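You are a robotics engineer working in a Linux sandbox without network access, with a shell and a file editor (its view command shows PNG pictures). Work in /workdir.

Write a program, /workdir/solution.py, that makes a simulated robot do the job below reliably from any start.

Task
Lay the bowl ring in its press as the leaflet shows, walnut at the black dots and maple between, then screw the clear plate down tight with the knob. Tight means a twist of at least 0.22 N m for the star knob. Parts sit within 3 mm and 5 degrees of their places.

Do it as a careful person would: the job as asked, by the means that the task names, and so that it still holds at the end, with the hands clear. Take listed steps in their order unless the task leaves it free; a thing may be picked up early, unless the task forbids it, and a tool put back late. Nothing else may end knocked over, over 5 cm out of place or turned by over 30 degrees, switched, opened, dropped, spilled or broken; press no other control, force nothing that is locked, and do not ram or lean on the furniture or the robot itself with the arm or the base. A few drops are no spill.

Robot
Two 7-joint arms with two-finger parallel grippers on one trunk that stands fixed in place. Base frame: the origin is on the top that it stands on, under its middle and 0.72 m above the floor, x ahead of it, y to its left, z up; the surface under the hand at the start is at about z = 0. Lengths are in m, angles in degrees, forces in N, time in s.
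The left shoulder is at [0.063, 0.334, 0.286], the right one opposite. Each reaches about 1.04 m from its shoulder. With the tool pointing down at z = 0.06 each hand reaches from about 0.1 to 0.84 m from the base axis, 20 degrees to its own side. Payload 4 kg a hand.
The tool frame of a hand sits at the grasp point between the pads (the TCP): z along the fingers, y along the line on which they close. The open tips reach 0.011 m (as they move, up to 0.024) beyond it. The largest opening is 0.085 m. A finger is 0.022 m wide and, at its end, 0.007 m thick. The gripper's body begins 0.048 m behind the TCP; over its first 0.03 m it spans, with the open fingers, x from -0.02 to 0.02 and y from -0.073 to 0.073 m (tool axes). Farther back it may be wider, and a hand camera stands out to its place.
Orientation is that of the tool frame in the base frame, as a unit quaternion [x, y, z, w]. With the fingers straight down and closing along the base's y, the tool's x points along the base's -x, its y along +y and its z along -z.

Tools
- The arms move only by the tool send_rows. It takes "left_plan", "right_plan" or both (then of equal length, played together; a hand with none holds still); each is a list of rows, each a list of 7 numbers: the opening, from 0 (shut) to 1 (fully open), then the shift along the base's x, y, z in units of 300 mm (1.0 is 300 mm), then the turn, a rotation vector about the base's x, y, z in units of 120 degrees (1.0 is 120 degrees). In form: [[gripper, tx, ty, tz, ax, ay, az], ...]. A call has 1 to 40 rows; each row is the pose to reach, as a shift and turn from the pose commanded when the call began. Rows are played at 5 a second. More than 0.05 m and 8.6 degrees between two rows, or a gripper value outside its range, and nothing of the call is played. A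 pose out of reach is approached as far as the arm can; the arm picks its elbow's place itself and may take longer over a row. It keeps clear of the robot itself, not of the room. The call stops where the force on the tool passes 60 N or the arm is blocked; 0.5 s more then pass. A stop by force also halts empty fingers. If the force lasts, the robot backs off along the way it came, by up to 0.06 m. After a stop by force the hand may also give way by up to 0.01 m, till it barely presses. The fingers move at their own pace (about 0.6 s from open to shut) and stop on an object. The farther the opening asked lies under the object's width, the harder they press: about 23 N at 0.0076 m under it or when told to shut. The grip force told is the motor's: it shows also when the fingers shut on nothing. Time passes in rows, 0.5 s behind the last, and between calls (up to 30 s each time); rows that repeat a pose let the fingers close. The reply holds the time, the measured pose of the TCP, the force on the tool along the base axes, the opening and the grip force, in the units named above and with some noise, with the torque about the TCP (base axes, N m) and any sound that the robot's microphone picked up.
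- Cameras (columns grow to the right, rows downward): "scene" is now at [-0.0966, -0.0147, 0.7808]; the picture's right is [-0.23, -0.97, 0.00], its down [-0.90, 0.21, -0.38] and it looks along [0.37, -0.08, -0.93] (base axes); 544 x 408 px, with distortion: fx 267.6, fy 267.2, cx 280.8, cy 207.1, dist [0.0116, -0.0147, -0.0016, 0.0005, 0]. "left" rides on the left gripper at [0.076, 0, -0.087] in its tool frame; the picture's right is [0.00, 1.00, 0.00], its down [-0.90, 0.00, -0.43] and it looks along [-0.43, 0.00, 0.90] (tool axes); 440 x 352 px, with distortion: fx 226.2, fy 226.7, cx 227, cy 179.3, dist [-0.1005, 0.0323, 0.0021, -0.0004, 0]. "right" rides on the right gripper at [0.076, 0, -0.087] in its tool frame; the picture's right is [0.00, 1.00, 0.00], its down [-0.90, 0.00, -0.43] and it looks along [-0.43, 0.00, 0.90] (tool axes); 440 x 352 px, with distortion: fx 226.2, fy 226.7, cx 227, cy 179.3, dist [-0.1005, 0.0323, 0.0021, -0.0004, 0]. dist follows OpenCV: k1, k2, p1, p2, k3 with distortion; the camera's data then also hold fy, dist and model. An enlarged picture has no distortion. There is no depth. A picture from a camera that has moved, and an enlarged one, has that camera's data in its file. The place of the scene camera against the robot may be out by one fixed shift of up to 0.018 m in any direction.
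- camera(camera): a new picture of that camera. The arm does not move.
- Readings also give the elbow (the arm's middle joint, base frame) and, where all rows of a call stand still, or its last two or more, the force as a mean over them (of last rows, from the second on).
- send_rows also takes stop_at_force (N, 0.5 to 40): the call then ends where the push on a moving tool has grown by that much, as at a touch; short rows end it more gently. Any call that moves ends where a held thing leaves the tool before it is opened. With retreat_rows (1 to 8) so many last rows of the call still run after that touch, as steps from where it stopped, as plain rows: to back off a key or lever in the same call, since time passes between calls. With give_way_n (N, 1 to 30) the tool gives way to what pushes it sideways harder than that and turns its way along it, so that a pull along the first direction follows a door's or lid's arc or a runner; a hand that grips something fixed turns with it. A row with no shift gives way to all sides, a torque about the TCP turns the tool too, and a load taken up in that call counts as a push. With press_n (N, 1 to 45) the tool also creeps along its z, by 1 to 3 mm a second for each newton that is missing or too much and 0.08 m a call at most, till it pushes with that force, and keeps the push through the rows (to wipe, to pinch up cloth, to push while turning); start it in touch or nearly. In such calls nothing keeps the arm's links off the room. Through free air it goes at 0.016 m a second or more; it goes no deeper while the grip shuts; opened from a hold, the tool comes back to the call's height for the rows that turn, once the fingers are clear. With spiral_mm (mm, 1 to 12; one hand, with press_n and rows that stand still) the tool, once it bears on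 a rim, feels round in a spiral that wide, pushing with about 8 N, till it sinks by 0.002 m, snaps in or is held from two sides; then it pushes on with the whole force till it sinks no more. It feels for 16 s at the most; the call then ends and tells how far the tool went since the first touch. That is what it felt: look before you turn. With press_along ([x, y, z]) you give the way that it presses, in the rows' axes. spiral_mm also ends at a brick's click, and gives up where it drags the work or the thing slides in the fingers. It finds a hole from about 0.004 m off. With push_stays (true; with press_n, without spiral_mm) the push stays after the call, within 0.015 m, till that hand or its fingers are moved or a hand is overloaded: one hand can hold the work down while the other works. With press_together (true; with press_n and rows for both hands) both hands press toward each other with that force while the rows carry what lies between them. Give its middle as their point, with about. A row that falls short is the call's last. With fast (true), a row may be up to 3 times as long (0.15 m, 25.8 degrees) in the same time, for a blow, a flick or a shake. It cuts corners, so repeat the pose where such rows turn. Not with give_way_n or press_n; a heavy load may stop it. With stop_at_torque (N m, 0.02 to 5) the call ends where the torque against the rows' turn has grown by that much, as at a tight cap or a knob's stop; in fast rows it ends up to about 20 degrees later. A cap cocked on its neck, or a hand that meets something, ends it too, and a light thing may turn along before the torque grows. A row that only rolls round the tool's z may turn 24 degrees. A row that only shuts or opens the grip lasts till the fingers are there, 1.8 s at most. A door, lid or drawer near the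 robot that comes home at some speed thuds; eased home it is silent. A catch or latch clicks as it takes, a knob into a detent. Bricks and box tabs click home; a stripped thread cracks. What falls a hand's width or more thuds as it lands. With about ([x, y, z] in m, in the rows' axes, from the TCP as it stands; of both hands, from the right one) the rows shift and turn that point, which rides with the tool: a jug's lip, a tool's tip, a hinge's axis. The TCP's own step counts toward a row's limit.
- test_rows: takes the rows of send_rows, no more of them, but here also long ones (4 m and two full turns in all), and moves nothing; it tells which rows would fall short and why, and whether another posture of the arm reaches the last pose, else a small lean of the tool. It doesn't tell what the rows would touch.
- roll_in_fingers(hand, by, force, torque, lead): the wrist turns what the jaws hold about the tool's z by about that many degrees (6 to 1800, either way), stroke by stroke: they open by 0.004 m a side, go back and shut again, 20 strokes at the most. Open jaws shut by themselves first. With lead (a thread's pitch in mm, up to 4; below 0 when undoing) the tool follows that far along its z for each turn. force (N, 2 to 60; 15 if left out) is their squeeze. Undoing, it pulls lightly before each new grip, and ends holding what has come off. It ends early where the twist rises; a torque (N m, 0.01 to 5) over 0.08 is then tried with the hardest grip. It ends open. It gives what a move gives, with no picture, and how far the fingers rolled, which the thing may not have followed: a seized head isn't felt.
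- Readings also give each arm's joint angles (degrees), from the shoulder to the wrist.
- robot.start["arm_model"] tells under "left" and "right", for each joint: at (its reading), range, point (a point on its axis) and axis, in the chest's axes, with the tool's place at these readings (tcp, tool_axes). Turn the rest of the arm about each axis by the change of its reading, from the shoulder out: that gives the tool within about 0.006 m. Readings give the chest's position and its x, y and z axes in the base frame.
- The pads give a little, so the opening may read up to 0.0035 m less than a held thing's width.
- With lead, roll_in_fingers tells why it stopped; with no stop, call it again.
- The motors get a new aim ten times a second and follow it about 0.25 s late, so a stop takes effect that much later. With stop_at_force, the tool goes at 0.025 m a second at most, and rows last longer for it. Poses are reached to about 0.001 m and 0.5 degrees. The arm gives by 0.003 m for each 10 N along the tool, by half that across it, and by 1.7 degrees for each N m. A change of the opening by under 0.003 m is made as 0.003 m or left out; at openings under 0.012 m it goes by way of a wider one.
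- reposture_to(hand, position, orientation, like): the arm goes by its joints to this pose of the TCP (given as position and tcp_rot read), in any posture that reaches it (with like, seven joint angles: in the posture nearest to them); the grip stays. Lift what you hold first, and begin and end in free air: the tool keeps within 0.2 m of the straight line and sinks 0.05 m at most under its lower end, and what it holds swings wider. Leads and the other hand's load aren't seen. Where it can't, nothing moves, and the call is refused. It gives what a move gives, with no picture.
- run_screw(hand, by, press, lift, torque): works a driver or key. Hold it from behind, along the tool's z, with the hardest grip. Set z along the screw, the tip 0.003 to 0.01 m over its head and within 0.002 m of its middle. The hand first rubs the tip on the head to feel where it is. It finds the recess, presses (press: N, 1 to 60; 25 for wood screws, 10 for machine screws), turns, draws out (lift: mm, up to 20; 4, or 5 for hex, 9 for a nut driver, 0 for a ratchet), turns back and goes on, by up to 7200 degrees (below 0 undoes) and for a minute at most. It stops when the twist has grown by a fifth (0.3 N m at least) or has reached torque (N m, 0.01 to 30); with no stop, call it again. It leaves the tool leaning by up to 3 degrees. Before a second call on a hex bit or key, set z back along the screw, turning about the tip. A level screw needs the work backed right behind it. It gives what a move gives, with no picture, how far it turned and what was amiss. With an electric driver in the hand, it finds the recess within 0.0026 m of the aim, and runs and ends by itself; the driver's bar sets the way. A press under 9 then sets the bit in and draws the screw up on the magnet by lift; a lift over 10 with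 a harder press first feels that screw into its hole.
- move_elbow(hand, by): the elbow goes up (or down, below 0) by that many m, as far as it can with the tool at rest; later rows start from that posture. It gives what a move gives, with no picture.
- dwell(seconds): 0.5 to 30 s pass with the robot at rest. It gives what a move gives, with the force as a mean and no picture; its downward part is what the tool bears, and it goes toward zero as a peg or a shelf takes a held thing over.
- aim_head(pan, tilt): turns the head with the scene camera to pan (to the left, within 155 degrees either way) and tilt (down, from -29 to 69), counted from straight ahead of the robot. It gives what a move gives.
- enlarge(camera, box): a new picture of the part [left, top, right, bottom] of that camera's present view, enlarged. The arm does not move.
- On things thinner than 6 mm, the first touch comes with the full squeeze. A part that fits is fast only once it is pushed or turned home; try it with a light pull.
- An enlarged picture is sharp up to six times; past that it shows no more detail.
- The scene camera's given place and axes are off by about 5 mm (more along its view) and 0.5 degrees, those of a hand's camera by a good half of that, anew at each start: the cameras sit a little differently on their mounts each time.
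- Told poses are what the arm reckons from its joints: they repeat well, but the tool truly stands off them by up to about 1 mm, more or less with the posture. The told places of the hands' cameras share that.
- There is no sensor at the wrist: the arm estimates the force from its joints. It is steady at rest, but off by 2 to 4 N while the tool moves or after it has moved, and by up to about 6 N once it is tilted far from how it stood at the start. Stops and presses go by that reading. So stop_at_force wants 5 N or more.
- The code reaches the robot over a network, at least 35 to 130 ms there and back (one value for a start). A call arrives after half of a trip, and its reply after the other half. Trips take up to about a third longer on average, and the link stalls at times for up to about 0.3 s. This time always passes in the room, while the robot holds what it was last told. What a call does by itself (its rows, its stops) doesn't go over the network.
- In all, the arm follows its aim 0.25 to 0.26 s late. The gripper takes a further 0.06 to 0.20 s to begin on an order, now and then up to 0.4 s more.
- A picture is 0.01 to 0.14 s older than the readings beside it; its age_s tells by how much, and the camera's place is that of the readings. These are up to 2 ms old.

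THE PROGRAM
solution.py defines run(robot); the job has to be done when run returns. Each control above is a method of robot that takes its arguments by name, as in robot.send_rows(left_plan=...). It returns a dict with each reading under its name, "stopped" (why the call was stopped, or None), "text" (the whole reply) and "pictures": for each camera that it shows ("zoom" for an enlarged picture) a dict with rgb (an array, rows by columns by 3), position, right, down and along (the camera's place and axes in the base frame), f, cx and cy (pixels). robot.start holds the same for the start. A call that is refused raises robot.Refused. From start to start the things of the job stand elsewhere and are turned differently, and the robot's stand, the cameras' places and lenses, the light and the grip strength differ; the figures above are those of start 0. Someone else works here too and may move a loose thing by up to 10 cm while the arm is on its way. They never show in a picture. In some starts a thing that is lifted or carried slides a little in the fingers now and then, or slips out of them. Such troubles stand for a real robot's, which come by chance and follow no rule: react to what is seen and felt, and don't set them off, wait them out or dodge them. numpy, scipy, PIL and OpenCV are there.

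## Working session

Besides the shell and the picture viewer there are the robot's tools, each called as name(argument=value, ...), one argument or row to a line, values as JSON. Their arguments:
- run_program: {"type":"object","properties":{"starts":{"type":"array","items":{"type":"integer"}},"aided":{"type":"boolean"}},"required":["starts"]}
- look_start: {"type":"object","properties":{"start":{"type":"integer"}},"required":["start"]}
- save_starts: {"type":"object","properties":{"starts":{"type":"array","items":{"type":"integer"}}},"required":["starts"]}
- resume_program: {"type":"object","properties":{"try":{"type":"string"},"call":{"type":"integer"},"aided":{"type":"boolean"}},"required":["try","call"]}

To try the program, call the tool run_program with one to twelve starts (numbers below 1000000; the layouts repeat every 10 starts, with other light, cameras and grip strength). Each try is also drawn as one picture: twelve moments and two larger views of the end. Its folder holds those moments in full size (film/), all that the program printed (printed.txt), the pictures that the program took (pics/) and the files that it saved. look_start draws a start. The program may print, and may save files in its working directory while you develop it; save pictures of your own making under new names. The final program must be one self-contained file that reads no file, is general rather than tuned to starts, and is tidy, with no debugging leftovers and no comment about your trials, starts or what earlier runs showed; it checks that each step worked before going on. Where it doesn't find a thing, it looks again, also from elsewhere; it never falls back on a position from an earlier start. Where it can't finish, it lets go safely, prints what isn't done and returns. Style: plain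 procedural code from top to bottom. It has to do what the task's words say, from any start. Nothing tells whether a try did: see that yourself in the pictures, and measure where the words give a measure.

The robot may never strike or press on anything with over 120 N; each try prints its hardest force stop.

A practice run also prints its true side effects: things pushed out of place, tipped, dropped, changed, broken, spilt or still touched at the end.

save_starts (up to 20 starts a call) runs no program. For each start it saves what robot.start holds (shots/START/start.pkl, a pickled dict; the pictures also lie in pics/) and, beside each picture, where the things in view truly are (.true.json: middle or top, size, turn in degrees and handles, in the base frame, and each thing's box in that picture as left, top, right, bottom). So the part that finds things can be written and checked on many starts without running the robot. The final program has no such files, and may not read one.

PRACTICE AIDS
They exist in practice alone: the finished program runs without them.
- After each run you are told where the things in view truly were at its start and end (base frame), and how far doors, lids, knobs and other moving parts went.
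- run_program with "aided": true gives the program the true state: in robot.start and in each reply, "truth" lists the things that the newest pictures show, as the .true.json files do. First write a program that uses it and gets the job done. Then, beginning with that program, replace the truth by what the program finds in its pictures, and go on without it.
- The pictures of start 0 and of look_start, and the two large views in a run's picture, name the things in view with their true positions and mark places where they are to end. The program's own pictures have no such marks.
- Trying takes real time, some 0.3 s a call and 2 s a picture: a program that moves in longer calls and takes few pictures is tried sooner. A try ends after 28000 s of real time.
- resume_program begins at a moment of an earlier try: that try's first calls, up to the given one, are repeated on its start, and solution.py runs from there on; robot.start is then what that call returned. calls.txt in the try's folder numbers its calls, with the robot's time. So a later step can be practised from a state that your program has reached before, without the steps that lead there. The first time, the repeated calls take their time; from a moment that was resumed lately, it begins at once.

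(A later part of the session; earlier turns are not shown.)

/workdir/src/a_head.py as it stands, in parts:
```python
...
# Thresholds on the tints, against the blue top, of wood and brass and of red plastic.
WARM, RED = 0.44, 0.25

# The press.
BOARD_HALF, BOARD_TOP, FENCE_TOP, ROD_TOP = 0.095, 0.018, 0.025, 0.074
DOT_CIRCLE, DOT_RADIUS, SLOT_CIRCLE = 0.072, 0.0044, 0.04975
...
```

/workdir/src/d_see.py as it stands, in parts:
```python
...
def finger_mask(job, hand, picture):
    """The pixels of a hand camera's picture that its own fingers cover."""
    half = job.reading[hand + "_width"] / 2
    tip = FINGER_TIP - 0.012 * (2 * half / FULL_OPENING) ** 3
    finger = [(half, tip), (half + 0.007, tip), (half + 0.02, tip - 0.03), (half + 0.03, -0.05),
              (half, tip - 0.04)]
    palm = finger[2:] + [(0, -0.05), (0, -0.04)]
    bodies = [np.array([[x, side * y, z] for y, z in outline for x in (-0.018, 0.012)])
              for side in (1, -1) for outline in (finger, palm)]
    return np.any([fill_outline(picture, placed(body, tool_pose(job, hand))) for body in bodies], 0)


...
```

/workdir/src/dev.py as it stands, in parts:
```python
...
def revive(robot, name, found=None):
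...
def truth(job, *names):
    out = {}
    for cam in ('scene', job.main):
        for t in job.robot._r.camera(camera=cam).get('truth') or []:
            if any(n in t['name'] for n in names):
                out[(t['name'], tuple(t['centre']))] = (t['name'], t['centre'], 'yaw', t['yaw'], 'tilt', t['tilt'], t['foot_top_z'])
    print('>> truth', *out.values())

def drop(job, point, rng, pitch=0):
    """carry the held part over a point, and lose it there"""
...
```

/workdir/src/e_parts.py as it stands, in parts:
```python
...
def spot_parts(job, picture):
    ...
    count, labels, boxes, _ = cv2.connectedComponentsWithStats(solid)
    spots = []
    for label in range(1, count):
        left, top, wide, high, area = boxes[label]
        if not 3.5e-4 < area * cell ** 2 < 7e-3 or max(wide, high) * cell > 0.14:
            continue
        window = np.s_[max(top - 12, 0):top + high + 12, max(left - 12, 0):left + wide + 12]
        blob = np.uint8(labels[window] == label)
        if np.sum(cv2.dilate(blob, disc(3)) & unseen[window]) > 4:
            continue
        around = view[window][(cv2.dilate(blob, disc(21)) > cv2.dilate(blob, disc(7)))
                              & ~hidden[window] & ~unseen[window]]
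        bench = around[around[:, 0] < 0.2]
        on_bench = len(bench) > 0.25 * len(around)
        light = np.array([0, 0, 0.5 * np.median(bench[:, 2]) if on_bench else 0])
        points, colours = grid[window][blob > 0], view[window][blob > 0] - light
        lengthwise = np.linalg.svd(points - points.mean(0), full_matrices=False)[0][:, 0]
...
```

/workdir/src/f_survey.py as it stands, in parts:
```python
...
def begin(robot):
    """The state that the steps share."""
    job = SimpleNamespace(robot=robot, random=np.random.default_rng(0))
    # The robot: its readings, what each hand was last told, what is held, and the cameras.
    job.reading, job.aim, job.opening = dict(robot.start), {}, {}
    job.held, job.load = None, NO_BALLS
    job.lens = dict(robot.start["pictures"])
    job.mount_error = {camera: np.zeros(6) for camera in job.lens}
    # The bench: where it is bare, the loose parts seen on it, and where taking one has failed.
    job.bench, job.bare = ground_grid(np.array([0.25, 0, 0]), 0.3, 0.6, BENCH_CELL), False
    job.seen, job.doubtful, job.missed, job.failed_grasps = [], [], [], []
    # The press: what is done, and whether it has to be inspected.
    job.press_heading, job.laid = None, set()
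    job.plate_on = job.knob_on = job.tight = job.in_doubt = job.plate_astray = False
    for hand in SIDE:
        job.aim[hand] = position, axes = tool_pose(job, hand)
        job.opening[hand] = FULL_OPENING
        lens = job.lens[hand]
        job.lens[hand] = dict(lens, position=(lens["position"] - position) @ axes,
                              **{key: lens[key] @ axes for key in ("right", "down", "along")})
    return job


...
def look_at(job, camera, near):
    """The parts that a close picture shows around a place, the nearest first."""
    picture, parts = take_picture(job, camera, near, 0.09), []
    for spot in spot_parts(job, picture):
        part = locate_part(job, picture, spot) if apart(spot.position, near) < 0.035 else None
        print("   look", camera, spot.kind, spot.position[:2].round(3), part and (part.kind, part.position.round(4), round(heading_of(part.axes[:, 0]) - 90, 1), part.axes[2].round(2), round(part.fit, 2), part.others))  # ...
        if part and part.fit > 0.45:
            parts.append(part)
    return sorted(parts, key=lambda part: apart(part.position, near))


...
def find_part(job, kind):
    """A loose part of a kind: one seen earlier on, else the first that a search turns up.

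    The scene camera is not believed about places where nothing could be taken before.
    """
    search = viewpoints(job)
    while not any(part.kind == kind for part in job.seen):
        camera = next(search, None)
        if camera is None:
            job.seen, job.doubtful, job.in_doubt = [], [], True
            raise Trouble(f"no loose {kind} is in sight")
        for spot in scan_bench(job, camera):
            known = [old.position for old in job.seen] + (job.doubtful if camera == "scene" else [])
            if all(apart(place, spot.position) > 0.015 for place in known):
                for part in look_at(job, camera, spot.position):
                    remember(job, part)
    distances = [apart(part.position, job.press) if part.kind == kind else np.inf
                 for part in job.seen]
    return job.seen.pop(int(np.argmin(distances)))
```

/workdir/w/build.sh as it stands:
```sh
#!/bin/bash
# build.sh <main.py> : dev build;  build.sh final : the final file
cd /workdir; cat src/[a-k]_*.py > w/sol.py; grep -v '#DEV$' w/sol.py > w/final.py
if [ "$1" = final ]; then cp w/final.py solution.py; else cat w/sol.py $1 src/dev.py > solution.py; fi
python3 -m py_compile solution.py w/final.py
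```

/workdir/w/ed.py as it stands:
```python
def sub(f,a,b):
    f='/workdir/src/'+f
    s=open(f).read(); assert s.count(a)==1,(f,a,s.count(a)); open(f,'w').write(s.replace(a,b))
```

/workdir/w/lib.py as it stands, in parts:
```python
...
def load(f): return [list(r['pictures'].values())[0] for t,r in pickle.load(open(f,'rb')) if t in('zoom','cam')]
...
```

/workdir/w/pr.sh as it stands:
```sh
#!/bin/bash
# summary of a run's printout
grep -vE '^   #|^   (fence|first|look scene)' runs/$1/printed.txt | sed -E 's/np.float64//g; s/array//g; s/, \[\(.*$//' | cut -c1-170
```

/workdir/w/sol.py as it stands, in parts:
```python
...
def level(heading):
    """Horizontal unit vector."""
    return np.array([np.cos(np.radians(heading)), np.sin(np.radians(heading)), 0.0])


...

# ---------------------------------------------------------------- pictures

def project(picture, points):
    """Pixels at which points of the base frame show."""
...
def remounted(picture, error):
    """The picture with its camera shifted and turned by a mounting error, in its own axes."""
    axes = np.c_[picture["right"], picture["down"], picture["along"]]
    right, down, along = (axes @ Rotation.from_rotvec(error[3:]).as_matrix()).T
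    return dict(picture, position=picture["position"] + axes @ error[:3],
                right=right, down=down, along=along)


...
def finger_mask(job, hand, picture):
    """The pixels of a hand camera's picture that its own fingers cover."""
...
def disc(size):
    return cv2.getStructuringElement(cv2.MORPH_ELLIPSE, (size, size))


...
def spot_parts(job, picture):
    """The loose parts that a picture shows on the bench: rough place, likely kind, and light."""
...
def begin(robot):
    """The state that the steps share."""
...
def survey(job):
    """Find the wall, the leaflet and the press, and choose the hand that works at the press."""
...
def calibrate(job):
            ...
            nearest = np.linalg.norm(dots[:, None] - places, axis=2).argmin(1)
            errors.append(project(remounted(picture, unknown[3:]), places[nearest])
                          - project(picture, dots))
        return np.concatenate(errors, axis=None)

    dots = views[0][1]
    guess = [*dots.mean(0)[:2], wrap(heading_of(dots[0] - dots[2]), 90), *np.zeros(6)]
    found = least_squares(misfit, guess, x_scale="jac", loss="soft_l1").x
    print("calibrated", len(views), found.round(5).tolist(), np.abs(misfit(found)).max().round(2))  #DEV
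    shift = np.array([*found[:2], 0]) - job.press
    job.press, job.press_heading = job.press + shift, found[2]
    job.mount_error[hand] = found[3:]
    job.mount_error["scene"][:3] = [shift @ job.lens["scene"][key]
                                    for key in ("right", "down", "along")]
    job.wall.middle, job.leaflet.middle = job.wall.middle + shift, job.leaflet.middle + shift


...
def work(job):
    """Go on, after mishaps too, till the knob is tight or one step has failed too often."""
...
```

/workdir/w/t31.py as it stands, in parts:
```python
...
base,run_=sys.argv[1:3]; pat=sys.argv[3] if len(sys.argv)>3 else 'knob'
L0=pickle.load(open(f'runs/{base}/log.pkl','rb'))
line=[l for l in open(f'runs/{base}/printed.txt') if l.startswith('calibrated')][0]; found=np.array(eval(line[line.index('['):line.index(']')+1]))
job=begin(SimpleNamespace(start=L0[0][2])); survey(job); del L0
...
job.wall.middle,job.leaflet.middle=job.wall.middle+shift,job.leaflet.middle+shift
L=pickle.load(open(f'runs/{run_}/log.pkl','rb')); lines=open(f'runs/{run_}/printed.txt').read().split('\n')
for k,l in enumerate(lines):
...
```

View /workdir/start0/pics/000_scene.png

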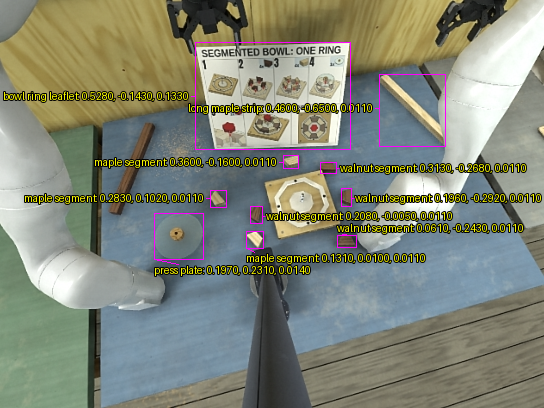

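```bash
cd /workdir && python3 - <<'E'
import sys; sys.path.insert(0,'w')
from ed import sub
sub('f_survey.py','if part and part.fit > 0.45:','if part and part.fit > job.least_fit:')
sub('f_survey.py','''    job.seen, job.doubtful, job.missed, job.failed_grasps = [], [], [], []
''','''    job.seen, job.doubtful, job.missed, job.failed_grasps = [], [], [], []
    job.least_fit = GOOD_FIT
''')
sub('f_survey.py','''            job.seen, job.doubtful, job.in_doubt = [], [], True
''','''            job.seen, job.doubtful, job.in_doubt, job.least_fit = [], [], True, POOR_FIT
''')
sub('f_survey.py','''    The scene camera is not believed about places where nothing could be taken before.
''','''    The scene camera is not believed about places where nothing could be taken before.
    After a search in vain, the press is inspected and shapes need not fit so well.
''')
sub('a_head.py','''WARM, RED = 0.44, 0.25
''','''WARM, RED = 0.44, 0.25
# How well the edges of a part's shape have to fit a picture.
GOOD_FIT, POOR_FIT = 0.53, 0.45
''')
sub('e_parts.py','cv2.dilate(blob, disc(3)) & unseen[window]) > 4','cv2.dilate(blob, disc(7)) & unseen[window]) > 4')
E
w/build.sh src/x0.py; for r in 030_start10 030_start12 030_start4 031_start17 031_start25 031_start9; do echo $r; python3 w/t31.py $r $r '.' > /tmp/t31_$r.txt 2>&1 & done; wait; for r in 030_start10 030_start12 030_start4 031_start17 031_start25 031_start9; do echo $r; grep -c old /tmp/t31_$r.txt; grep -B1 -E 'new$' /tmp/t31_$r.txt; done
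```

```text
030_start10
030_start12
030_start4
031_start17
031_start25
031_start9
030_start10
42
14 scene old  'maple', -0.2011, -0.0649,  0.014 , -240.3,  1., -0.,  0., 0.34, 'maple', 0.33, 'maple', 0.25, 'maple', 0.23
          new
--
19 scene old  None
          new
--
21 scene old  None
          new
--
27 left old  None
          new
--
120 left old  None
          new
030_start12
44
030_start4
57
18 scene old  None
          new
--
156 right old  None
          new
--
338 scene old  None
          new
338 scene old  None
          new
031_start17
41
16 scene old  None
          new
--
18 scene old  None
          new
--
25 left old  None
          new
25 left old  None
          new
031_start25
49
19 scene old  None
          new
--
23 scene old  None
          new
--
211 scene old  'maple', -0.1086,  0.0536,  0.014 , -241.1,  1., -0.,  0., 0.45, 'maple', 0.36, 'maple', 0.36
          new
--
235 right old  'maple', -0.1339,  0.0617,  0.014 , -241.4,  1., -0.,  0., 0.28, 'maple', 0.24, 'maple', 0.21
          new
031_start9
34
14 scene old  None
          new
--
143 right old  None
          new
```

```bash
cd /workdir && cat /tmp/t31_0*.txt | grep 'new ' | python3 -c "
import sys,re
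v=[]
for l in sys.stdin:
    m=re.findall(r'(?<![\d.-])(0\.\d\d?)(?=,|$| )',l)
    print(l.rstrip()[:150])
" | awk -F, '{print $9, $1}' | sort | head -40; python3 w/t25.py sol; python3 w/t31.py 031_start9 034_start9 maple | tail -30
```

```text
 0.12           new  0.4508
 0.22           new   0.1514
 0.24           new  'maple'
 0.24           new  0.4525
 0.25           new  'maple'
 0.25           new  'maple'
 0.28           new   0.1449
 0.28           new   0.2096
 0.29           new   0.2111
 0.29           new  'walnut'
 0.29           new  'walnut'
 0.3           new  'maple'
 0.3           new  'walnut'
 0.3           new  'walnut'
 0.32           new  0.3484
 0.33           new  0.4612
 0.34           new  0.3397
 0.34           new  0.3459
 0.35           new   0.2452
 0.35           new  0.3494
 0.35           new  0.4539
 0.36           new   0.2063
 0.37           new   0.1779
 0.37           new  0.4547
 0.37           new  0.4616
 0.38           new   0.1111
 0.38           new  'maple'
 0.39           new   0.2099
 0.39           new  'maple'
 0.39           new  'maple'
 0.39           new  0.3464
 0.4           new   0.2292
 0.4           new  'maple'
 0.4           new  'maple'
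 0.4           new  'walnut'
 0.4           new  'walnut'
 0.41           new  'maple'
 0.41           new  'maple'
 0.41           new  'walnut'
 0.41           new  'walnut'
sol ok 176 miss 10 wrong 0 false 22 []
    maple [ 0.105 -0.326  0.014] ('maple', array([ 0.0898, -0.3255,  0.014 ]), np.float64(0.46))
    knob [ 0.14  -0.402  0.014] ('knob', array([ 0.1469, -0.3922,  0.0217]), np.float64(0.32))
    walnut [ 0.19  -0.323  0.014] ('walnut', array([ 0.1904, -0.3243,  0.011 ]), np.float64(0.7))
202 left old  'maple',  0.5087, -0.164 ,  0.0187, 88.4,  0.38, -0.92,  0.  , 0.42, 'maple', 0.35, 'maple', 0.3, 'maple', 0.3
          new  'maple',  0.5087, -0.164 ,  0.0187, 88.4,  0.38, -0.92,  0.  , 0.42, 'maple', 0.35, 'maple', 0.3, 'maple', 0.3
202 left old  None
          new  'maple',  0.5577, -0.3146,  0.011 , 17.6, 0., 0., 1., 0.39, 'maple', 0.2, 'maple', 0.29, 'maple', 0.22
203 left old  None
          new  'maple',  0.5086, -0.1637,  0.0187, -267.3,  0.38, -0.92,  0.  , 0.42, 'maple', 0.35, 'maple', 0.29, 'maple', 0.3
203 left old  'maple',  0.5585, -0.314 ,  0.011 , 18.0, 0., 0., 1., 0.43, 'maple', 0.22, 'maple', 0.33
          new  'maple',  0.5585, -0.314 ,  0.011 , 18.0, 0., 0., 1., 0.43, 'maple', 0.22, 'maple', 0.33
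203 left old  None
          new  'maple',  0.5672, -0.3113,  0.011 , -159.5, 0., 0., 1., 0.35, 'maple', 0.22, 'maple', 0.33
204 left old  None
          new  'maple',  0.5086, -0.1638,  0.0187, 88.4,  0.38, -0.92,  0.  , 0.41, 'maple', 0.35, 'maple', 0.29, 'maple', 0.3
204 left old  None
          new  'maple',  0.5584, -0.3141,  0.011 , 18.1, 0., 0., 1., 0.43, 'maple', 0.22, 'maple', 0.29
204 left old  'maple',  0.5671, -0.3113,  0.011 , -160.2, 0., 0., 1., 0.35, 'maple', 0.22, 'maple', 0.33
          new  'maple',  0.5671, -0.3113,  0.011 , -160.2, 0., 0., 1., 0.35, 'maple', 0.22, 'maple', 0.33
218 left old  'maple',  0.3003, -0.399 ,  0.011 , -162.9, 0., 0., 1., 0.52, 'maple', 0.36, 'maple', 0.4, 'maple', 0.36
          new  'maple',  0.3003, -0.399 ,  0.011 , -162.9, 0., 0., 1., 0.52, 'maple', 0.36, 'maple', 0.4, 'maple', 0.36
218 left old  None
          new  'maple',  0.3299, -0.3895,  0.011 , -160.8, 0., 0., 1., 0.49, 'maple', 0.36, 'maple', 0.38, 'maple', 0.39
219 left old  None
          new  'maple',  0.3001, -0.3992,  0.011 , -162.9, 0., 0., 1., 0.52, 'maple', 0.36, 'maple', 0.41, 'maple', 0.36
219 left old  'maple',  0.33  , -0.3895,  0.011 , -160.8, 0., 0., 1., 0.48, 'maple', 0.36, 'maple', 0.38, 'maple', 0.38
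          new  'maple',  0.33  , -0.3895,  0.011 , -160.8, 0., 0., 1., 0.48, 'maple', 0.36, 'maple', 0.38, 'maple', 0.38
227 left old  'maple', -0.0265,  0.3906,  0.011 , 87.9, 0., 0., 1., 0.1, 'maple', 0.07, 'maple', 0.07, 'maple', 0.07
          new  'maple', -0.0265,  0.3906,  0.011 , 87.9, 0., 0., 1., 0.1, 'maple', 0.07, 'maple', 0.07, 'maple', 0.07
257 left old  'maple',  0.0471, -0.2857,  0.011 , -12.0, 0., 0., 1., 0.18, 'maple', 0.14, 'maple', 0.13, 'maple', 0.14
          new  'maple',  0.0471, -0.2857,  0.011 , -12.0, 0., 0., 1., 0.18, 'maple', 0.14, 'maple', 0.13, 'maple', 0.14
```

```bash
cd /workdir && cat > w/t32.py <<'E'
import sys,pickle,re; sys.path.insert(0,'w')
import sol
from sol import *
base,run_=sys.argv[1:3]; idx=list(map(int,sys.argv[3:]))
L0=pickle.load(open(f'runs/{base}/log.pkl','rb'))
line=[l for l in open(f'runs/{base}/printed.txt') if l.startswith('calibrated')][0]; found=np.array(eval(line[line.index('['):line.index(']')+1]))
job=begin(SimpleNamespace(start=L0[0][2])); survey(job); del L0
shift=np.array([*found[:2],0])-job.press; job.press,job.press_heading=job.press+shift,found[2]
job.mount_error[job.main]=found[3:]
job.wall.middle,job.leaflet.middle=job.wall.middle+shift,job.leaflet.middle+shift
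L=pickle.load(open(f'runs/{run_}/log.pkl','rb')); out=[]
for i in idx:
    for e in L[:i+1]: job.reading.update({a:b for a,b in e[2].items() if a!='pictures'})
    cam=L[i][1]['camera']; pic=list(L[i][2]['pictures'].values())[0]
    pic=remounted(pic,job.mount_error[cam]); im=pic['rgb'].copy()
    if cam!='scene':
        pic['fingers']=m=finger_mask(job,cam,pic)
        cv2.drawContours(im,cv2.findContours(np.uint8(m),cv2.RETR_LIST,cv2.CHAIN_APPROX_NONE)[0],-1,(0,255,0),1)
    for sp in spot_parts(job,pic):
        p=project(pic,sp.position); cv2.circle(im,tuple(p.round().astype(int).tolist()),4,(255,0,255),-1); print(i,sp.kind,sp.position.round(3))
    out.append(cv2.resize(im,(660,528)))
cv2.imwrite('w/a.png',np.hstack(out)[...,::-1])
E
python3 w/t32.py 031_start9 034_start9 217 218 203
```

```text
218 maple [ 0.299 -0.4    0.014]
218 maple [ 0.343 -0.385  0.014]
203 maple [ 0.516 -0.178  0.014]
203 maple [ 0.541 -0.303  0.014]
203 maple [ 0.579 -0.315  0.014]
```

View /workdir/w/a.png

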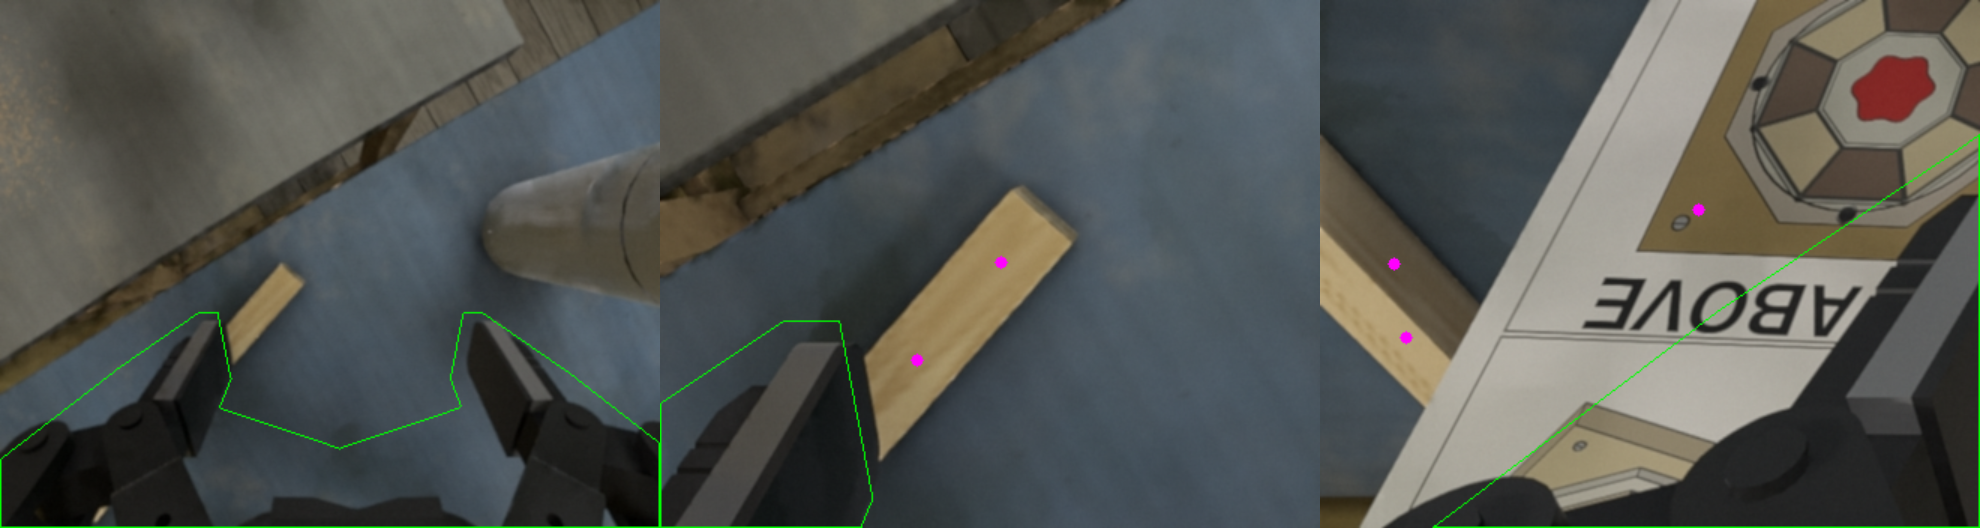

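```bash
cd /workdir && python3 - <<'E'
import sys; sys.path.insert(0,'w')
from ed import sub
sub('d_see.py','''    finger = [(half, tip), (half + 0.007, tip), (half + 0.02, tip - 0.03), (half + 0.03, -0.05),
              (half, tip - 0.04)]
''','''    finger = [(half - 0.002, tip), (half + 0.007, tip), (half + 0.02, tip - 0.03),
              (half + 0.03, -0.05), (half - 0.002, tip - 0.04)]
''')
E
w/build.sh src/x0.py; python3 w/t32.py 031_start9 034_start9 217 218 203; for r in 030_start10 030_start12 030_start4 031_start17 031_start25 031_start9; do python3 w/t31.py $r $r '.' > /tmp/t31_$r.txt 2>&1 & done; wait; for r in 030_start10 030_start12 030_start4 031_start17 031_start25 031_start9; do echo $r; grep -B1 -E 'new$' /tmp/t31_$r.txt | grep old | grep -v None; done;  python3 w/t31.py 031_start9 034_start9 . | grep -B1 -E 'new$' | grep old | grep -v None; python3 w/t31.py 031_start9 033_start9 . | grep -B1 -E 'new$' | grep old | grep -v None; python3 w/t32.py 029_start10 029_start10 324
```

```text
203 maple [ 0.516 -0.178  0.014]
203 maple [ 0.541 -0.303  0.014]
203 maple [ 0.579 -0.315  0.014]
030_start10
14 scene old  'maple', -0.2011, -0.0649,  0.014 , -240.3,  1., -0.,  0., 0.34, 'maple', 0.33, 'maple', 0.25, 'maple', 0.23
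030_start12
030_start4
031_start17
031_start25
211 scene old  'maple', -0.1086,  0.0536,  0.014 , -241.1,  1., -0.,  0., 0.45, 'maple', 0.36, 'maple', 0.36
235 right old  'maple', -0.1339,  0.0617,  0.014 , -241.4,  1., -0.,  0., 0.28, 'maple', 0.24, 'maple', 0.21
031_start9
218 left old  'maple',  0.3003, -0.399 ,  0.011 , -162.9, 0., 0., 1., 0.52, 'maple', 0.36, 'maple', 0.4, 'maple', 0.36
219 left old  'maple',  0.33  , -0.3895,  0.011 , -160.8, 0., 0., 1., 0.48, 'maple', 0.36, 'maple', 0.38, 'maple', 0.38
324 walnut [ 0.189 -0.32   0.014]
```

View /workdir/w/a.png

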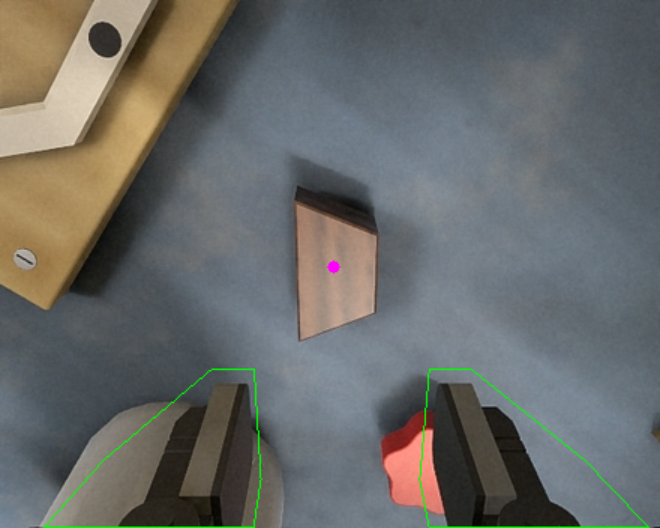

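```bash
cd /workdir && grep -n -B6 -A30 'grasp plate' runs/031_start9/printed.txt | cut -c1-170 | head -80; head -5 runs/031_start9/calls.txt; cat runs/035_start9/calls.txt | head -3
```

```text
309-   slot 2 0.04 0.87 [ 0.71  0.39 -0.21]
310-   slot 3 0.041 0.95 [0.64 0.25 0.52]
311-   slot 4 0.04 0.79 [ 0.72  0.4  -0.32]
312-   slot 5 0.041 0.93 [0.63 0.25 0.5 ]
313-   slot 6 0.04 0.69 [ 0.69  0.38 -0.2 ]
314-   slot 7 0.04 0.97 [0.64 0.25 0.65]
315:grasp plate left 0 [-0.5  -0.86 -0.  ] 0.036 False 0.0 7.3
316-   #243 repos 490.4s r [0.2071, -0.1701, 0.191] [0.9, 1.4, -0.3] 0.085 0.0 [-36, -7, -73, 132, -9, 50, -33]
317-   #244 repos 495.7s r [0.0923, -0.4812, 0.2472] [1.0, -0.4, -0.2] 0.085 0.0 [-35, -23, 27, 133, 11, 67, 0]
318-   #245 repos 498.9s r [0.0597, -0.6921, 0.2679] [0.5, 0.4, 0.1] 0.085 0.0 [-87, 9, 3, 103, 0, 66, 1]
319-   #246 send_ 500.5s l [0.06, 0.692, 0.2677] [1.0, 0.1, 1.4] 0.049 0.1 [-86, 9, 5, 103, -1, 66, 1]
320-   #247 repos 504.1s l [0.3613, 0.4734, 0.1246] [-0.8, 0.8, 0.3] 0.049 0.2 [-26, 19, -1, 122, 0, 38, 55]
321-   #248 enlarge 
322-   look left maple [0.357 0.471] ('plate', array([0.3599, 0.4698, 0.019 ]), np.float64(-96.9), array([0., 0., 1.]), np.float64(0.68), [('maple', 0.42)])
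323-   #249 send_ 506.0s l [0.36, 0.4698, 0.0641] [-1.4, 1.5, 1.2] 0.049 0.2 [-27, 28, -2, 126, 2, 25, 59]
324-   #250 send_ 507.6s l [0.3598, 0.4699, 0.0382] [1.3, 0.6, 0.3] 0.049 0.1 [-27, 32, -2, 127, 2, 20, 59]
325-   #251 send_ 509.3s l [0.3596, 0.4698, 0.038] [1.4, 0.9, 0.6] 0.036 42.6 [-26, 32, -1, 127, 2, 20, 59]
326-   #252 send_ 510.8s l [0.3592, 0.4696, 0.0503] [1.4, -0.1, -1.1] 0.036 42.6 [-27, 30, -2, 127, 2, 22, 59]
327-   #253 send_ 512.4s l [0.3598, 0.4694, 0.1363] [1.0, 1.7, -2.3] 0.036 42.8 [-28, 17, -3, 122, 1, 40, 60]
328-   #254 camera 
329-   set aside at [ 0.37  -0.26   0.019] [0. 0. 1.]
330-   #255 repos 517.4s l [0.3912, 0.2794, 0.2214] [-1.4, 0.8, -2.5] 0.036 43.0 [53, 12, 54, 114, -11, 58, 117]
331-   #256 repos 520.1s l [0.2233, -0.1382, 0.2878] [-0.1, 0.2, -2.4] 0.036 42.8 [88, 28, 30, 75, -14, 79, 119]
332-   #257 repos 522.5s l [0.3703, -0.26, 0.1357] [-1.3, 1.5, -1.8] 0.036 43.2 [61, 58, 0, 43, 0, 78, 134]
333-   #258 send_ 523.9s l [0.37, -0.2601, 0.058] [0.8, 0.0, -1.7] 0.036 43.2 [61, 62, -1, 49, 1, 68, 134]
334-   #259 send_ 525.8s l [0.37, -0.2601, 0.0381] [-0.1, 0.2, -1.8] 0.036 42.7 [61, 63, -1, 49, 1, 66, 134] stopped in row 2 (left hand): the force on the tool changed b
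335-   #260 send_ 527.3s l [0.3701, -0.2601, 0.0381] [0.0, -0.1, -0.5] 0.0482 0.1 [61, 63, -1, 49, 1, 66, 134]
336-   #261 send_ 528.9s l [0.3697, -0.2602, 0.1244] [-1.2, 1.0, 0.4] 0.0482 0.0 [61, 58, -2, 44, 2, 76, 133]
337:grasp plate right 0 [ 0.96 -0.29  0.  ] 0.036 True 0.0 0.4
338-   #262 repos 535.0s l [0.1979, 0.1833, 0.2727] [0.6, 0.0, -0.6] 0.0482 0.1 [38, -12, -6, 123, -1, 68, 31]
339-   #263 repos 538.0s l [0.2, 0.3626, 0.2324] [-0.4, 1.2, 1.3] 0.0482 0.0 [-8, -19, 3, 135, 1, 63, 39]
340-   #264 repos 542.4s l [0.0599, 0.6927, 0.2681] [2.4, 0.8, 1.8] 0.0482 0.0 [-87, 10, 3, 102, 0, 67, 0]
341-   #265 send_ 543.8s r [0.0598, -0.6921, 0.2678] [0.7, 0.7, 0.6] 0.049 0.1 [-87, 9, 3, 103, 0, 66, 1]
342-   #266 repos 546.3s r [0.25, -0.5151, 0.1626] [-1.1, -0.9, -0.3] 0.049 0.1 [-55, 7, -11, 130, 2, 42, 13]
343-   #267 repos 550.0s r [0.3698, -0.2601, 0.1246] [-1.3, -0.9, -0.2] 0.049 0.0 [11, 18, -1, 125, 0, 37, 59]
344-   #268 enlarge 
345-   look right plate [ 0.369 -0.265] ('plate', array([ 0.3701, -0.261 ,  0.019 ]), np.float64(-91.3), array([0., 0., 1.]), np.float64(0.76), [('maple', 0.34)])
346-   #269 send_ 551.9s r [0.3703, -0.2608, 0.0639] [-1.5, 0.2, 0.3] 0.049 0.0 [11, 27, -1, 129, 1, 23, 59]
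347-   #270 send_ 553.6s r [0.3703, -0.2603, 0.0378] [-0.8, 0.4, 1.3] 0.049 0.1 [11, 31, -1, 130, 2, 18, 59]
348-   #271 send_ 555.2s r [0.3703, -0.2603, 0.0378] [0.5, 0.0, 0.2] 0.036 42.4 [11, 31, -1, 130, 2, 18, 59]
349-   #272 send_ 556.7s r [0.3696, -0.2604, 0.0503] [0.1, 0.4, -2.9] 0.036 43.4 [11, 29, -1, 129, 2, 20, 59]
350-   #273 send_ 558.4s r [0.3705, -0.2601, 0.1363] [-1.1, -0.1, -1.9] 0.036 42.9 [9, 16, -3, 124, 1, 39, 59]
351-   #274 repos 560.9s r [0.2388, -0.2107, 0.2872] [-0.2, 0.5, -4.1] 0.036 42.5 [30, -11, -2, 120, 0, 71, 54]
352-   #275 repos 563.9s r [0.2095, 0.1496, 0.1355] [-0.6, -1.4, -1.2] 0.036 42.0 [72, 35, 0, 89, 0, 54, 17]
353-   #276 send_ 564.8s r [0.2091, 0.1488, 0.124] [-0.9, 1.1, -0.1] 0.036 43.1 [72, 36, 0, 90, 0, 52, 17]
354-   #277 send_ 567.8s r [0.2093, 0.1497, 0.0774] [-0.2, -1.6, -2.1] 0.036 42.6 [72, 40, 0, 92, 0, 46, 16] stopped in row 3 (right hand): the force on the tool changed 
355-   plate at -0.0006
356-   #278 send_ 569.2s r [0.2094, 0.1498, 0.0774] [-0.4, -1.5, -0.5] 0.0482 0.2 [72, 40, 0, 92, 0, 46, 16]
357-   #279 send_ 570.4s r [0.2094, 0.1497, 0.1257] [0.2, 0.1, 0.0] 0.0482 0.0 [72, 36, 0, 90, 0, 53, 16]
358-   #280 send_ 571.3s r [0.2093, 0.1497, 0.1252] [-0.6, -0.3, 0.6] 0.0482 0.2 [72, 36, 0, 90, 0, 53, 16]
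359-   #281 enlarge 
360-   gap plate [-0.0004  0.     -0.0001] -7.7 0.62
361-grasp knob right 0 [ 0.45 -0.89 -0.  ] 0.043 True 0.0 0.2
362-   #282 send_ 572.9s r [0.2093, 0.1497, 0.1252] [-0.6, -0.2, 0.6] 0.0565 0.0 [72, 36, 0, 90, 0, 53, 16]
363-   #283 repos 576.2s r [0.2459, -0.0261, 0.1249] [-0.9, 1.1, 0.0] 0.0565 0.0 [59, 21, 1, 118, 0, 39, -30]
364-   #284 enlarge 
365-   look right knob [ 0.243 -0.024] ('knob', array([ 0.2452, -0.0236,  0.0165]), np.float64(-49.2), array([0., 0., 1.]), np.float64(0.78), [('knob', 0.29), ('knob', 0.
366-   #285 send_ 579.0s r [0.2453, -0.0232, 0.058] [-0.1, 0.0, 0.1] 0.0565 0.0 [59, 30, 1, 121, -1, 27, -31]
367-   #286 send_ 580.6s r [0.2449, -0.0236, 0.0322] [-0.6, -0.2, 2.0] 0.0565 0.0 [59, 34, 0, 122, -1, 22, -31]
1 8.2 s reposture_to
2 10.3 s reposture_to
3 10.4 s enlarge
4 15.8 s reposture_to
5 15.9 s enlarge
1 8.2 s reposture_to
2 10.3 s reposture_to
3 10.4 s enlarge
```

```bash
cd /workdir && cat > src/x13.py <<'E'


def run(robot):
    job = revive(robot, '031_start9')
    job.laid = set(range(8))
    rng = np.random.default_rng(3)
    plan = [None, 0.13, 0.09, 0.05, 0.02]
    real_fetch = fetch
    def faulty(job, kind, slot=None):
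        if kind == 'knob': raise Done
        real_fetch(job, kind, slot)
        if not plan or kind != 'plate': return
        r = plan.pop(0); print('>> DROP', r)
        drop(job, None if r is None else job.press + r * level(rng.uniform(0, 360)), rng)
    globals()['fetch'] = faulty
    real_aside = set_aside
    def aside(job):
        k = job.held.part.kind; real_aside(job); truth(job, k)
    globals()['set_aside'] = aside
    globals()['MISHAPS_PER_STEP'] = 22
    try: work(job)
    except Done: print('DONE')
E
w/build.sh src/x13.py
```

```text
(no output)
```

resume_program(
  try="031_start9",
  call=267,
  aided=true,
)

```text
start 9: the program ran to its end; ended at 1067 s after 268 calls; force stops 0; side effects: none; picture: runs/036_start9/film.png
truly, at the start (base frame, m): walnut segment middle [0.185, 0.305, 0.011], turned 141.0 degrees; maple segment middle [0.061, -0.091, 0.011], turned -153.0 degrees; walnut segment middle [0.345, 0.088, 0.011], turned -57.0 degrees; maple segment middle [0.241, 0.403, 0.011], turned 61.0 degrees; walnut segment middle [0.027, 0.207, 0.011], turned -44.0 degrees; maple segment middle [0.348, 0.013, 0.011], turned -45.0 degrees; walnut segment middle [0.178, -0.252, 0.011], turned -127.0 degrees; maple segment middle [0.355, 0.243, 0.011], turned -69.0 degrees; press plate middle [0.361, 0.472, 0.014], turned -94.0 degrees; star knob middle [0.245, -0.023, 0.012], turned -19.0 degrees; bowl ring leaflet middle [0.505, 0.055, 0.133], turned -93.0 degrees; long walnut strip middle [0.47, 0.65, 0.011], turned -22.0 degrees
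truly, at the end (base frame, m): walnut segment middle [0.16, 0.151, 0.029], turned 90.0 degrees; maple segment middle [0.245, 0.115, 0.029], turned -135.0 degrees; walnut segment middle [0.26, 0.15, 0.029], turned -92.0 degrees; maple segment middle [0.174, 0.115, 0.029], turned 135.0 degrees; walnut segment middle [0.21, 0.2, 0.029], turned 0.0 degrees; maple segment middle [0.175, 0.186, 0.029], turned 45.0 degrees; walnut segment middle [0.209, 0.1, 0.029], turned -179.0 degrees; maple segment middle [0.245, 0.185, 0.029], turned -45.0 degrees; press plate middle [0.21, 0.15, 0.054], turned -93.0 degrees; star knob middle [0.267, -0.114, 0.012], turned -22.0 degrees; bowl ring leaflet middle [0.505, 0.055, 0.133], turned -93.0 degrees
 0.0645] [-1.7, 0.7, -2.3] 0.0367 42.4 [13, 26, 1, 129, -2, 24, -149]
   #232 send_ 1040.2s r [0.3702, -0.2602, 0.0391] [-1.2, -0.9, 2.4] 0.036 42.8 [12, 31, 1, 130, -3, 19, -148]
   #233 send_ 1042.1s r [0.3702, -0.2601, 0.039] [-1.2, 0.5, 0.0] 0.0482 0.0 [13, 31, 1, 130, -3, 19, -148]
   #234 send_ 1043.7s r [0.37, -0.26, 0.1255] [-1.5, 1.1, -0.3] 0.0482 0.0 [16, 17, 4, 125, -2, 37, -150]
>> truth ('press plate', [0.367, -0.262, 0.014], 'yaw', -144.0, 'tilt', 0, [0.0, 0.028])
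grasp plate right 0 [-0.65  0.76 -0.  ] 0.036 True 0.0 0.0
   #235 send_ 1045.5s r [0.3698, -0.2601, 0.1251] [-1.5, 1.0, -0.2] 0.0482 0.1 [16, 17, 4, 125, -2, 37, -149]
   #236 repos 1046.4s r [0.3699, -0.2601, 0.1252] [-1.2, 0.5, -0.4] 0.0482 0.0 [14, 17, 2, 125, -1, 37, -151]
   #237 enlarge 
   look right plate [ 0.37  -0.261] ('plate', array([ 0.3674, -0.2633,  0.019 ]), np.float64(-96.1), array([0., 0., 1.]), np.float64(0.74), [('maple', 0.32)])
   #238 send_ 1048.3s r [0.3675, -0.2634, 0.0635] [-1.6, 0.3, 1.1] 0.0482 0.1 [13, 26, 2, 129, -2, 23, -150]
   #239 send_ 1050.0s r [0.3679, -0.2636, 0.0379] [-1.9, 0.5, 0.7] 0.0482 0.0 [13, 31, 2, 130, -3, 18, -149]
   #240 send_ 1051.4s r [0.3677, -0.2636, 0.0377] [-2.2, 0.1, 0.8] 0.036 42.8 [13, 31, 2, 130, -3, 18, -149]
   #241 send_ 1052.9s r [0.3676, -0.2632, 0.05] [-1.5, -0.1, -2.9] 0.036 43.1 [14, 29, 2, 130, -3, 20, -149]
   #242 send_ 1054.7s r [0.3679, -0.2633, 0.1368] [-2.1, -0.2, -2.3] 0.036 43.2 [14, 16, 3, 124, -1, 39, -152]
   #243 repos 1056.4s r [0.3611, -0.2094, 0.2325] [-1.6, 0.6, -2.8] 0.036 42.8 [17, 5, -2, 116, -1, 55, -139]
   #244 repos 1059.8s r [0.2094, 0.1498, 0.1355] [-1.7, 0.3, -1.0] 0.036 43.0 [73, 35, 1, 89, -1, 54, -161]
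   #245 send_ 1060.7s r [0.2101, 0.1492, 0.124] [-1.3, 0.1, -2.5] 0.036 42.9 [73, 36, 1, 90, -1, 52, -161]
   #246 send_ 1063.6s r [0.2093, 0.1495, 0.0778] [-1.5, 0.0, -1.1] 0.036 43.1 [73, 40, 1, 92, -1, 46, -160] stopped in row 3 (right hand): the force on the tool changed by as much as was asked; the commanded pose now lies on the row's line, as far along as the tool got
   plate at -0.0002
   #247 send_ 1065.0s r [0.2094, 0.1496, 0.0778] [-1.4, -0.2, 1.0] 0.0482 0.1 [73, 40, 1, 92, -1, 46, -160]
   #248 send_ 1066.3s r [0.2095, 0.15, 0.1252] [-2.0, 1.4, -0.2] 0.0482 0.0 [73, 36, 2, 90, -2, 53, -160]
   #249 send_ 1067.1s r [0.2096, 0.1499, 0.1247] [-1.8, 1.3, 0.0] 0.0482 0.0 [73, 36, 2, 90, -2, 53, -160]
   #250 enlarge 
   gap plate [ 0.0002  0.     -0.0006] 7.9 0.62
DONE
real 549
```

```bash
cd /workdir && w/pr.sh 036_start9; grep -c stopped runs/036_start9/printed.txt
```

```text
grasp plate right 0 [-0.49 -0.87 -0.  ] 0.036 True 0.0 0.3
   look right plate [ 0.368 -0.26 ] ('plate', ([ 0.3706, -0.2617,  0.019 ]), (-102.0), ([0., 0., 1.]), (0.78)
   look right maple [ 0.385 -0.37 ] None
>> DROP None
>> truth ('press plate', [0.372, -0.26, 0.014], 'yaw', 109.0, 'tilt', 0, [0.0, 0.028])
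Mishap: INJECTED drop.
grasp plate right 0 [ 0.95 -0.3  -0.  ] 0.036 True 0.0 0.4
   look right plate [ 0.37  -0.264] ('plate', ([ 0.3714, -0.2604,  0.019 ]), (-84.4), ([0., 0., 1.]), (0.77)
>> DROP 0.13
>> truth ('press plate', [0.32, 0.22, 0.035], 'yaw', -140.0, 'tilt', 17, [-0.001, 0.07])
Mishap: INJECTED drop.
stray plate [0.324 0.218 0.033] [-0.38 -0.92 -0.07] 10.0
grasp plate right 0 [ 0.91 -0.38  0.13] 0.036 False 8.8 16.0
   set aside at [ 0.31  -0.16   0.056] [0.22 0.53 0.82]
>> truth ('press plate', [0.301, -0.159, 0.014], 'yaw', -57.0, 'tilt', 0, [0.0, 0.028])
Mishap: the plate lay astray on the press.
stray plate [0.148 0.211 0.034] [ 0.71 -0.71 -0.04] -4.6
   slot 0 0.04 0.82 [ 0.81  0.42 -0.3 ]
   slot 1 0.04 0.97 [0.62 0.24 0.64]
   slot 2 0.04 0.87 [ 0.71  0.39 -0.21]
   slot 3 0.041 0.95 [0.62 0.24 0.52]
   slot 4 0.04 0.81 [ 0.67  0.37 -0.3 ]
   slot 5 0.041 0.94 [0.62 0.23 0.5 ]
   slot 6 0.04 0.68 [ 0.68  0.38 -0.19]
   slot 7 0.041 0.98 [0.62 0.24 0.63]
grasp plate right 0 [-0.29 -0.96 -0.  ] 0.036 True 0.0 0.4
   look right plate [ 0.297 -0.158] ('plate', ([ 0.3007, -0.1595,  0.019 ]), (-92.6), ([0., 0., 1.]), (0.76)
>> DROP 0.09
>> truth ('press plate', [0.314, 0.123, 0.038], 'yaw', -18.0, 'tilt', 22, [-0.007, 0.084])
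Mishap: INJECTED drop.
stray plate [0.314 0.122 0.043] [-0.39  0.02 -0.92] 40.6
grasp plate right 0 [ 0.92  0.   -0.39] 0.036 False 0.2 9.1
   set aside at [ 0.37  -0.26   0.019] [-0. -0.  1.]
>> truth ('press plate', [0.371, -0.258, 0.014], 'yaw', -17.0, 'tilt', 0, [0.0, 0.028])
Mishap: the plate lay astray on the press.
stray plate [0.148 0.211 0.034] [-0.7   0.71  0.05] -0.9
   slot 0 0.04 0.79 [ 0.79  0.42 -0.29]
   slot 1 0.04 0.97 [0.62 0.24 0.64]
   slot 2 0.04 0.88 [ 0.69  0.38 -0.21]
   slot 3 0.041 0.94 [0.62 0.23 0.51]
   slot 4 0.04 0.81 [ 0.67  0.37 -0.3 ]
   slot 5 0.04 0.95 [0.61 0.23 0.5 ]
   slot 6 0.04 0.7 [ 0.65  0.36 -0.16]
   slot 7 0.04 0.97 [0.62 0.24 0.63]
grasp plate right 0 [-0.97  0.26  0.  ] 0.036 True 0.0 0.2
   look right plate [ 0.372 -0.256] ('plate', ([ 0.3704, -0.2593,  0.019 ]), (-86.2), ([0., 0., 1.]), (0.75)
>> DROP 0.05
>> truth ('press plate', [0.047, 0.126, 0.023], 'yaw', 100.0, 'tilt', 8, [-0.002, 0.048])
Mishap: INJECTED drop.
stray plate [0.153 0.207 0.041] [ 0.66 -0.75 -0.  ] -2.2
   slot 0 0.04 0.75 [ 0.78  0.42 -0.32]
   slot 1 0.04 0.96 [0.61 0.23 0.62]
   slot 2 0.04 0.87 [ 0.66  0.37 -0.23]
   slot 3 0.04 0.94 [0.62 0.23 0.49]
   slot 4 0.04 0.81 [ 0.68  0.38 -0.33]
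   slot 5 0.04 0.94 [0.6  0.23 0.48]
   slot 6 0.04 0.66 [ 0.65  0.36 -0.19]
   slot 7 0.04 0.97 [0.62 0.24 0.61]
grasp plate right 0 [0.96 0.29 0.  ] 0.036 True 0.0 0.6
   look right maple [0.047 0.118] ('plate', ([0.0455, 0.1214, 0.019 ]), (-100.4), ([0., 0., 1.]), (0.53)
   set aside at [ 0.37  -0.26   0.019] [0. 0. 1.]
>> truth ('press plate', [0.374, -0.265, 0.014], 'yaw', -57.0, 'tilt', 0, [0.0, 0.028])
grasp plate right 0 [-0.58 -0.82  0.  ] 0.036 True 0.0 0.2
   look right plate [ 0.372 -0.263] ('plate', ([ 0.3743, -0.2654,  0.019 ]), (-86.5), ([0., 0., 1.]), (0.77)
>> DROP 0.02
>> truth ('press plate', [0.206, -0.01, 0.023], 'yaw', -23.0, 'tilt', 8, [-0.003, 0.05])
Mishap: INJECTED drop.
stray plate [0.154 0.207 0.041] [ 0.69 -0.73 -0.  ] -2.1
   slot 0 0.04 0.75 [ 0.78  0.42 -0.32]
   slot 1 0.04 0.97 [0.61 0.23 0.62]
   slot 2 0.04 0.9 [ 0.66  0.37 -0.23]
   slot 3 0.041 0.94 [0.61 0.23 0.48]
   slot 4 0.04 0.81 [ 0.67  0.37 -0.34]
   slot 5 0.041 0.96 [0.6  0.23 0.47]
   slot 6 0.04 0.68 [ 0.65  0.36 -0.18]
   slot 7 0.04 0.97 [0.61 0.24 0.61]
grasp plate right 0 [-0.41 -0.91 -0.  ] 0.036 True 0.0 0.5
   look right plate [ 0.198 -0.008] ('plate', ([ 0.2019, -0.0102,  0.019 ]), (-79.7), ([0., 0., 1.]), (0.59)
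   set aside at [ 0.37  -0.26   0.019] [0. 0. 1.]
>> truth ('press plate', [0.367, -0.262, 0.014], 'yaw', -144.0, 'tilt', 0, [0.0, 0.028])
grasp plate right 0 [-0.65  0.76 -0.  ] 0.036 True 0.0 0.0
   look right plate [ 0.37  -0.261] ('plate', ([ 0.3674, -0.2633,  0.019 ]), (-96.1), ([0., 0., 1.]), (0.74)
   plate at -0.0002
   gap plate [ 0.0002  0.     -0.0006] 7.9 0.62
DONE
real 549
5
```

```bash
cd /workdir && cat w/scans2.py w/t29.py; ls w/scans2
```

```text
# scans2.py <base run> <run>: scans before each "stray" line, with the last truth line
import sys,pickle,os,re; sys.path.insert(0,'w')
from sol import *
os.makedirs('w/scans2',exist_ok=True)
base,run_=sys.argv[1:3]
L0=pickle.load(open(f'runs/{base}/log.pkl','rb'))
line=[l for l in open(f'runs/{base}/printed.txt') if l.startswith('calibrated')][0]; found=np.array(eval(line[line.index('['):line.index(']')+1]))
job=begin(SimpleNamespace(start=L0[0][2])); survey(job); del L0
L=pickle.load(open(f'runs/{run_}/log.pkl','rb')); lines=open(f'runs/{run_}/printed.txt').read().split('\n'); tr=''
for k,l in enumerate(lines):
    if l.startswith('>> truth'): tr=l
    if l.startswith('stray'):
        ids=[]; j=k-1
        while re.match(r'\s+(#\d+ (enlarge|repos)|slot)',lines[j]):
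            if 'enlarge' in lines[j]: ids.append(int(lines[j].split()[0][1:]))
            j-=1
        if not ids: continue
        pics=[remounted(L[i][2]['pictures']['zoom'],found[3:]) for i in ids[::-1]]
        pickle.dump((found,pics,job.leaflet,l.split()[1],tr),open(f'w/scans2/{run_}_{ids[0]:03d}.pkl','wb')); print(run_,ids)
import sys,pickle,glob; sys.path.insert(0,'w')
import sol
from sol import *
for f in sys.argv[1:] or sorted(glob.glob('w/scans2/*.pkl')):
    found,pics,leaf,kind,tr=pickle.load(open(f,'rb'))
    job=SimpleNamespace(press=np.array([*found[:2],0]),press_heading=found[2],laid=set(range(8)),plate_on=kind=='knob',random=np.random.default_rng(0),leaflet=leaf,missed=[])
    scan=compare_views(pics,job.press)
    print(f[9:-4],tr[9:]); print('     ',end='')
    s=find_stray(job,scan,kind)
034_start9_029.pkl
034_start9_059.pkl
034_start9_087.pkl
034_start9_127.pkl
034_start9_153.pkl
034_start9_177.pkl
034_start9_275.pkl
034_start9_304.pkl
```

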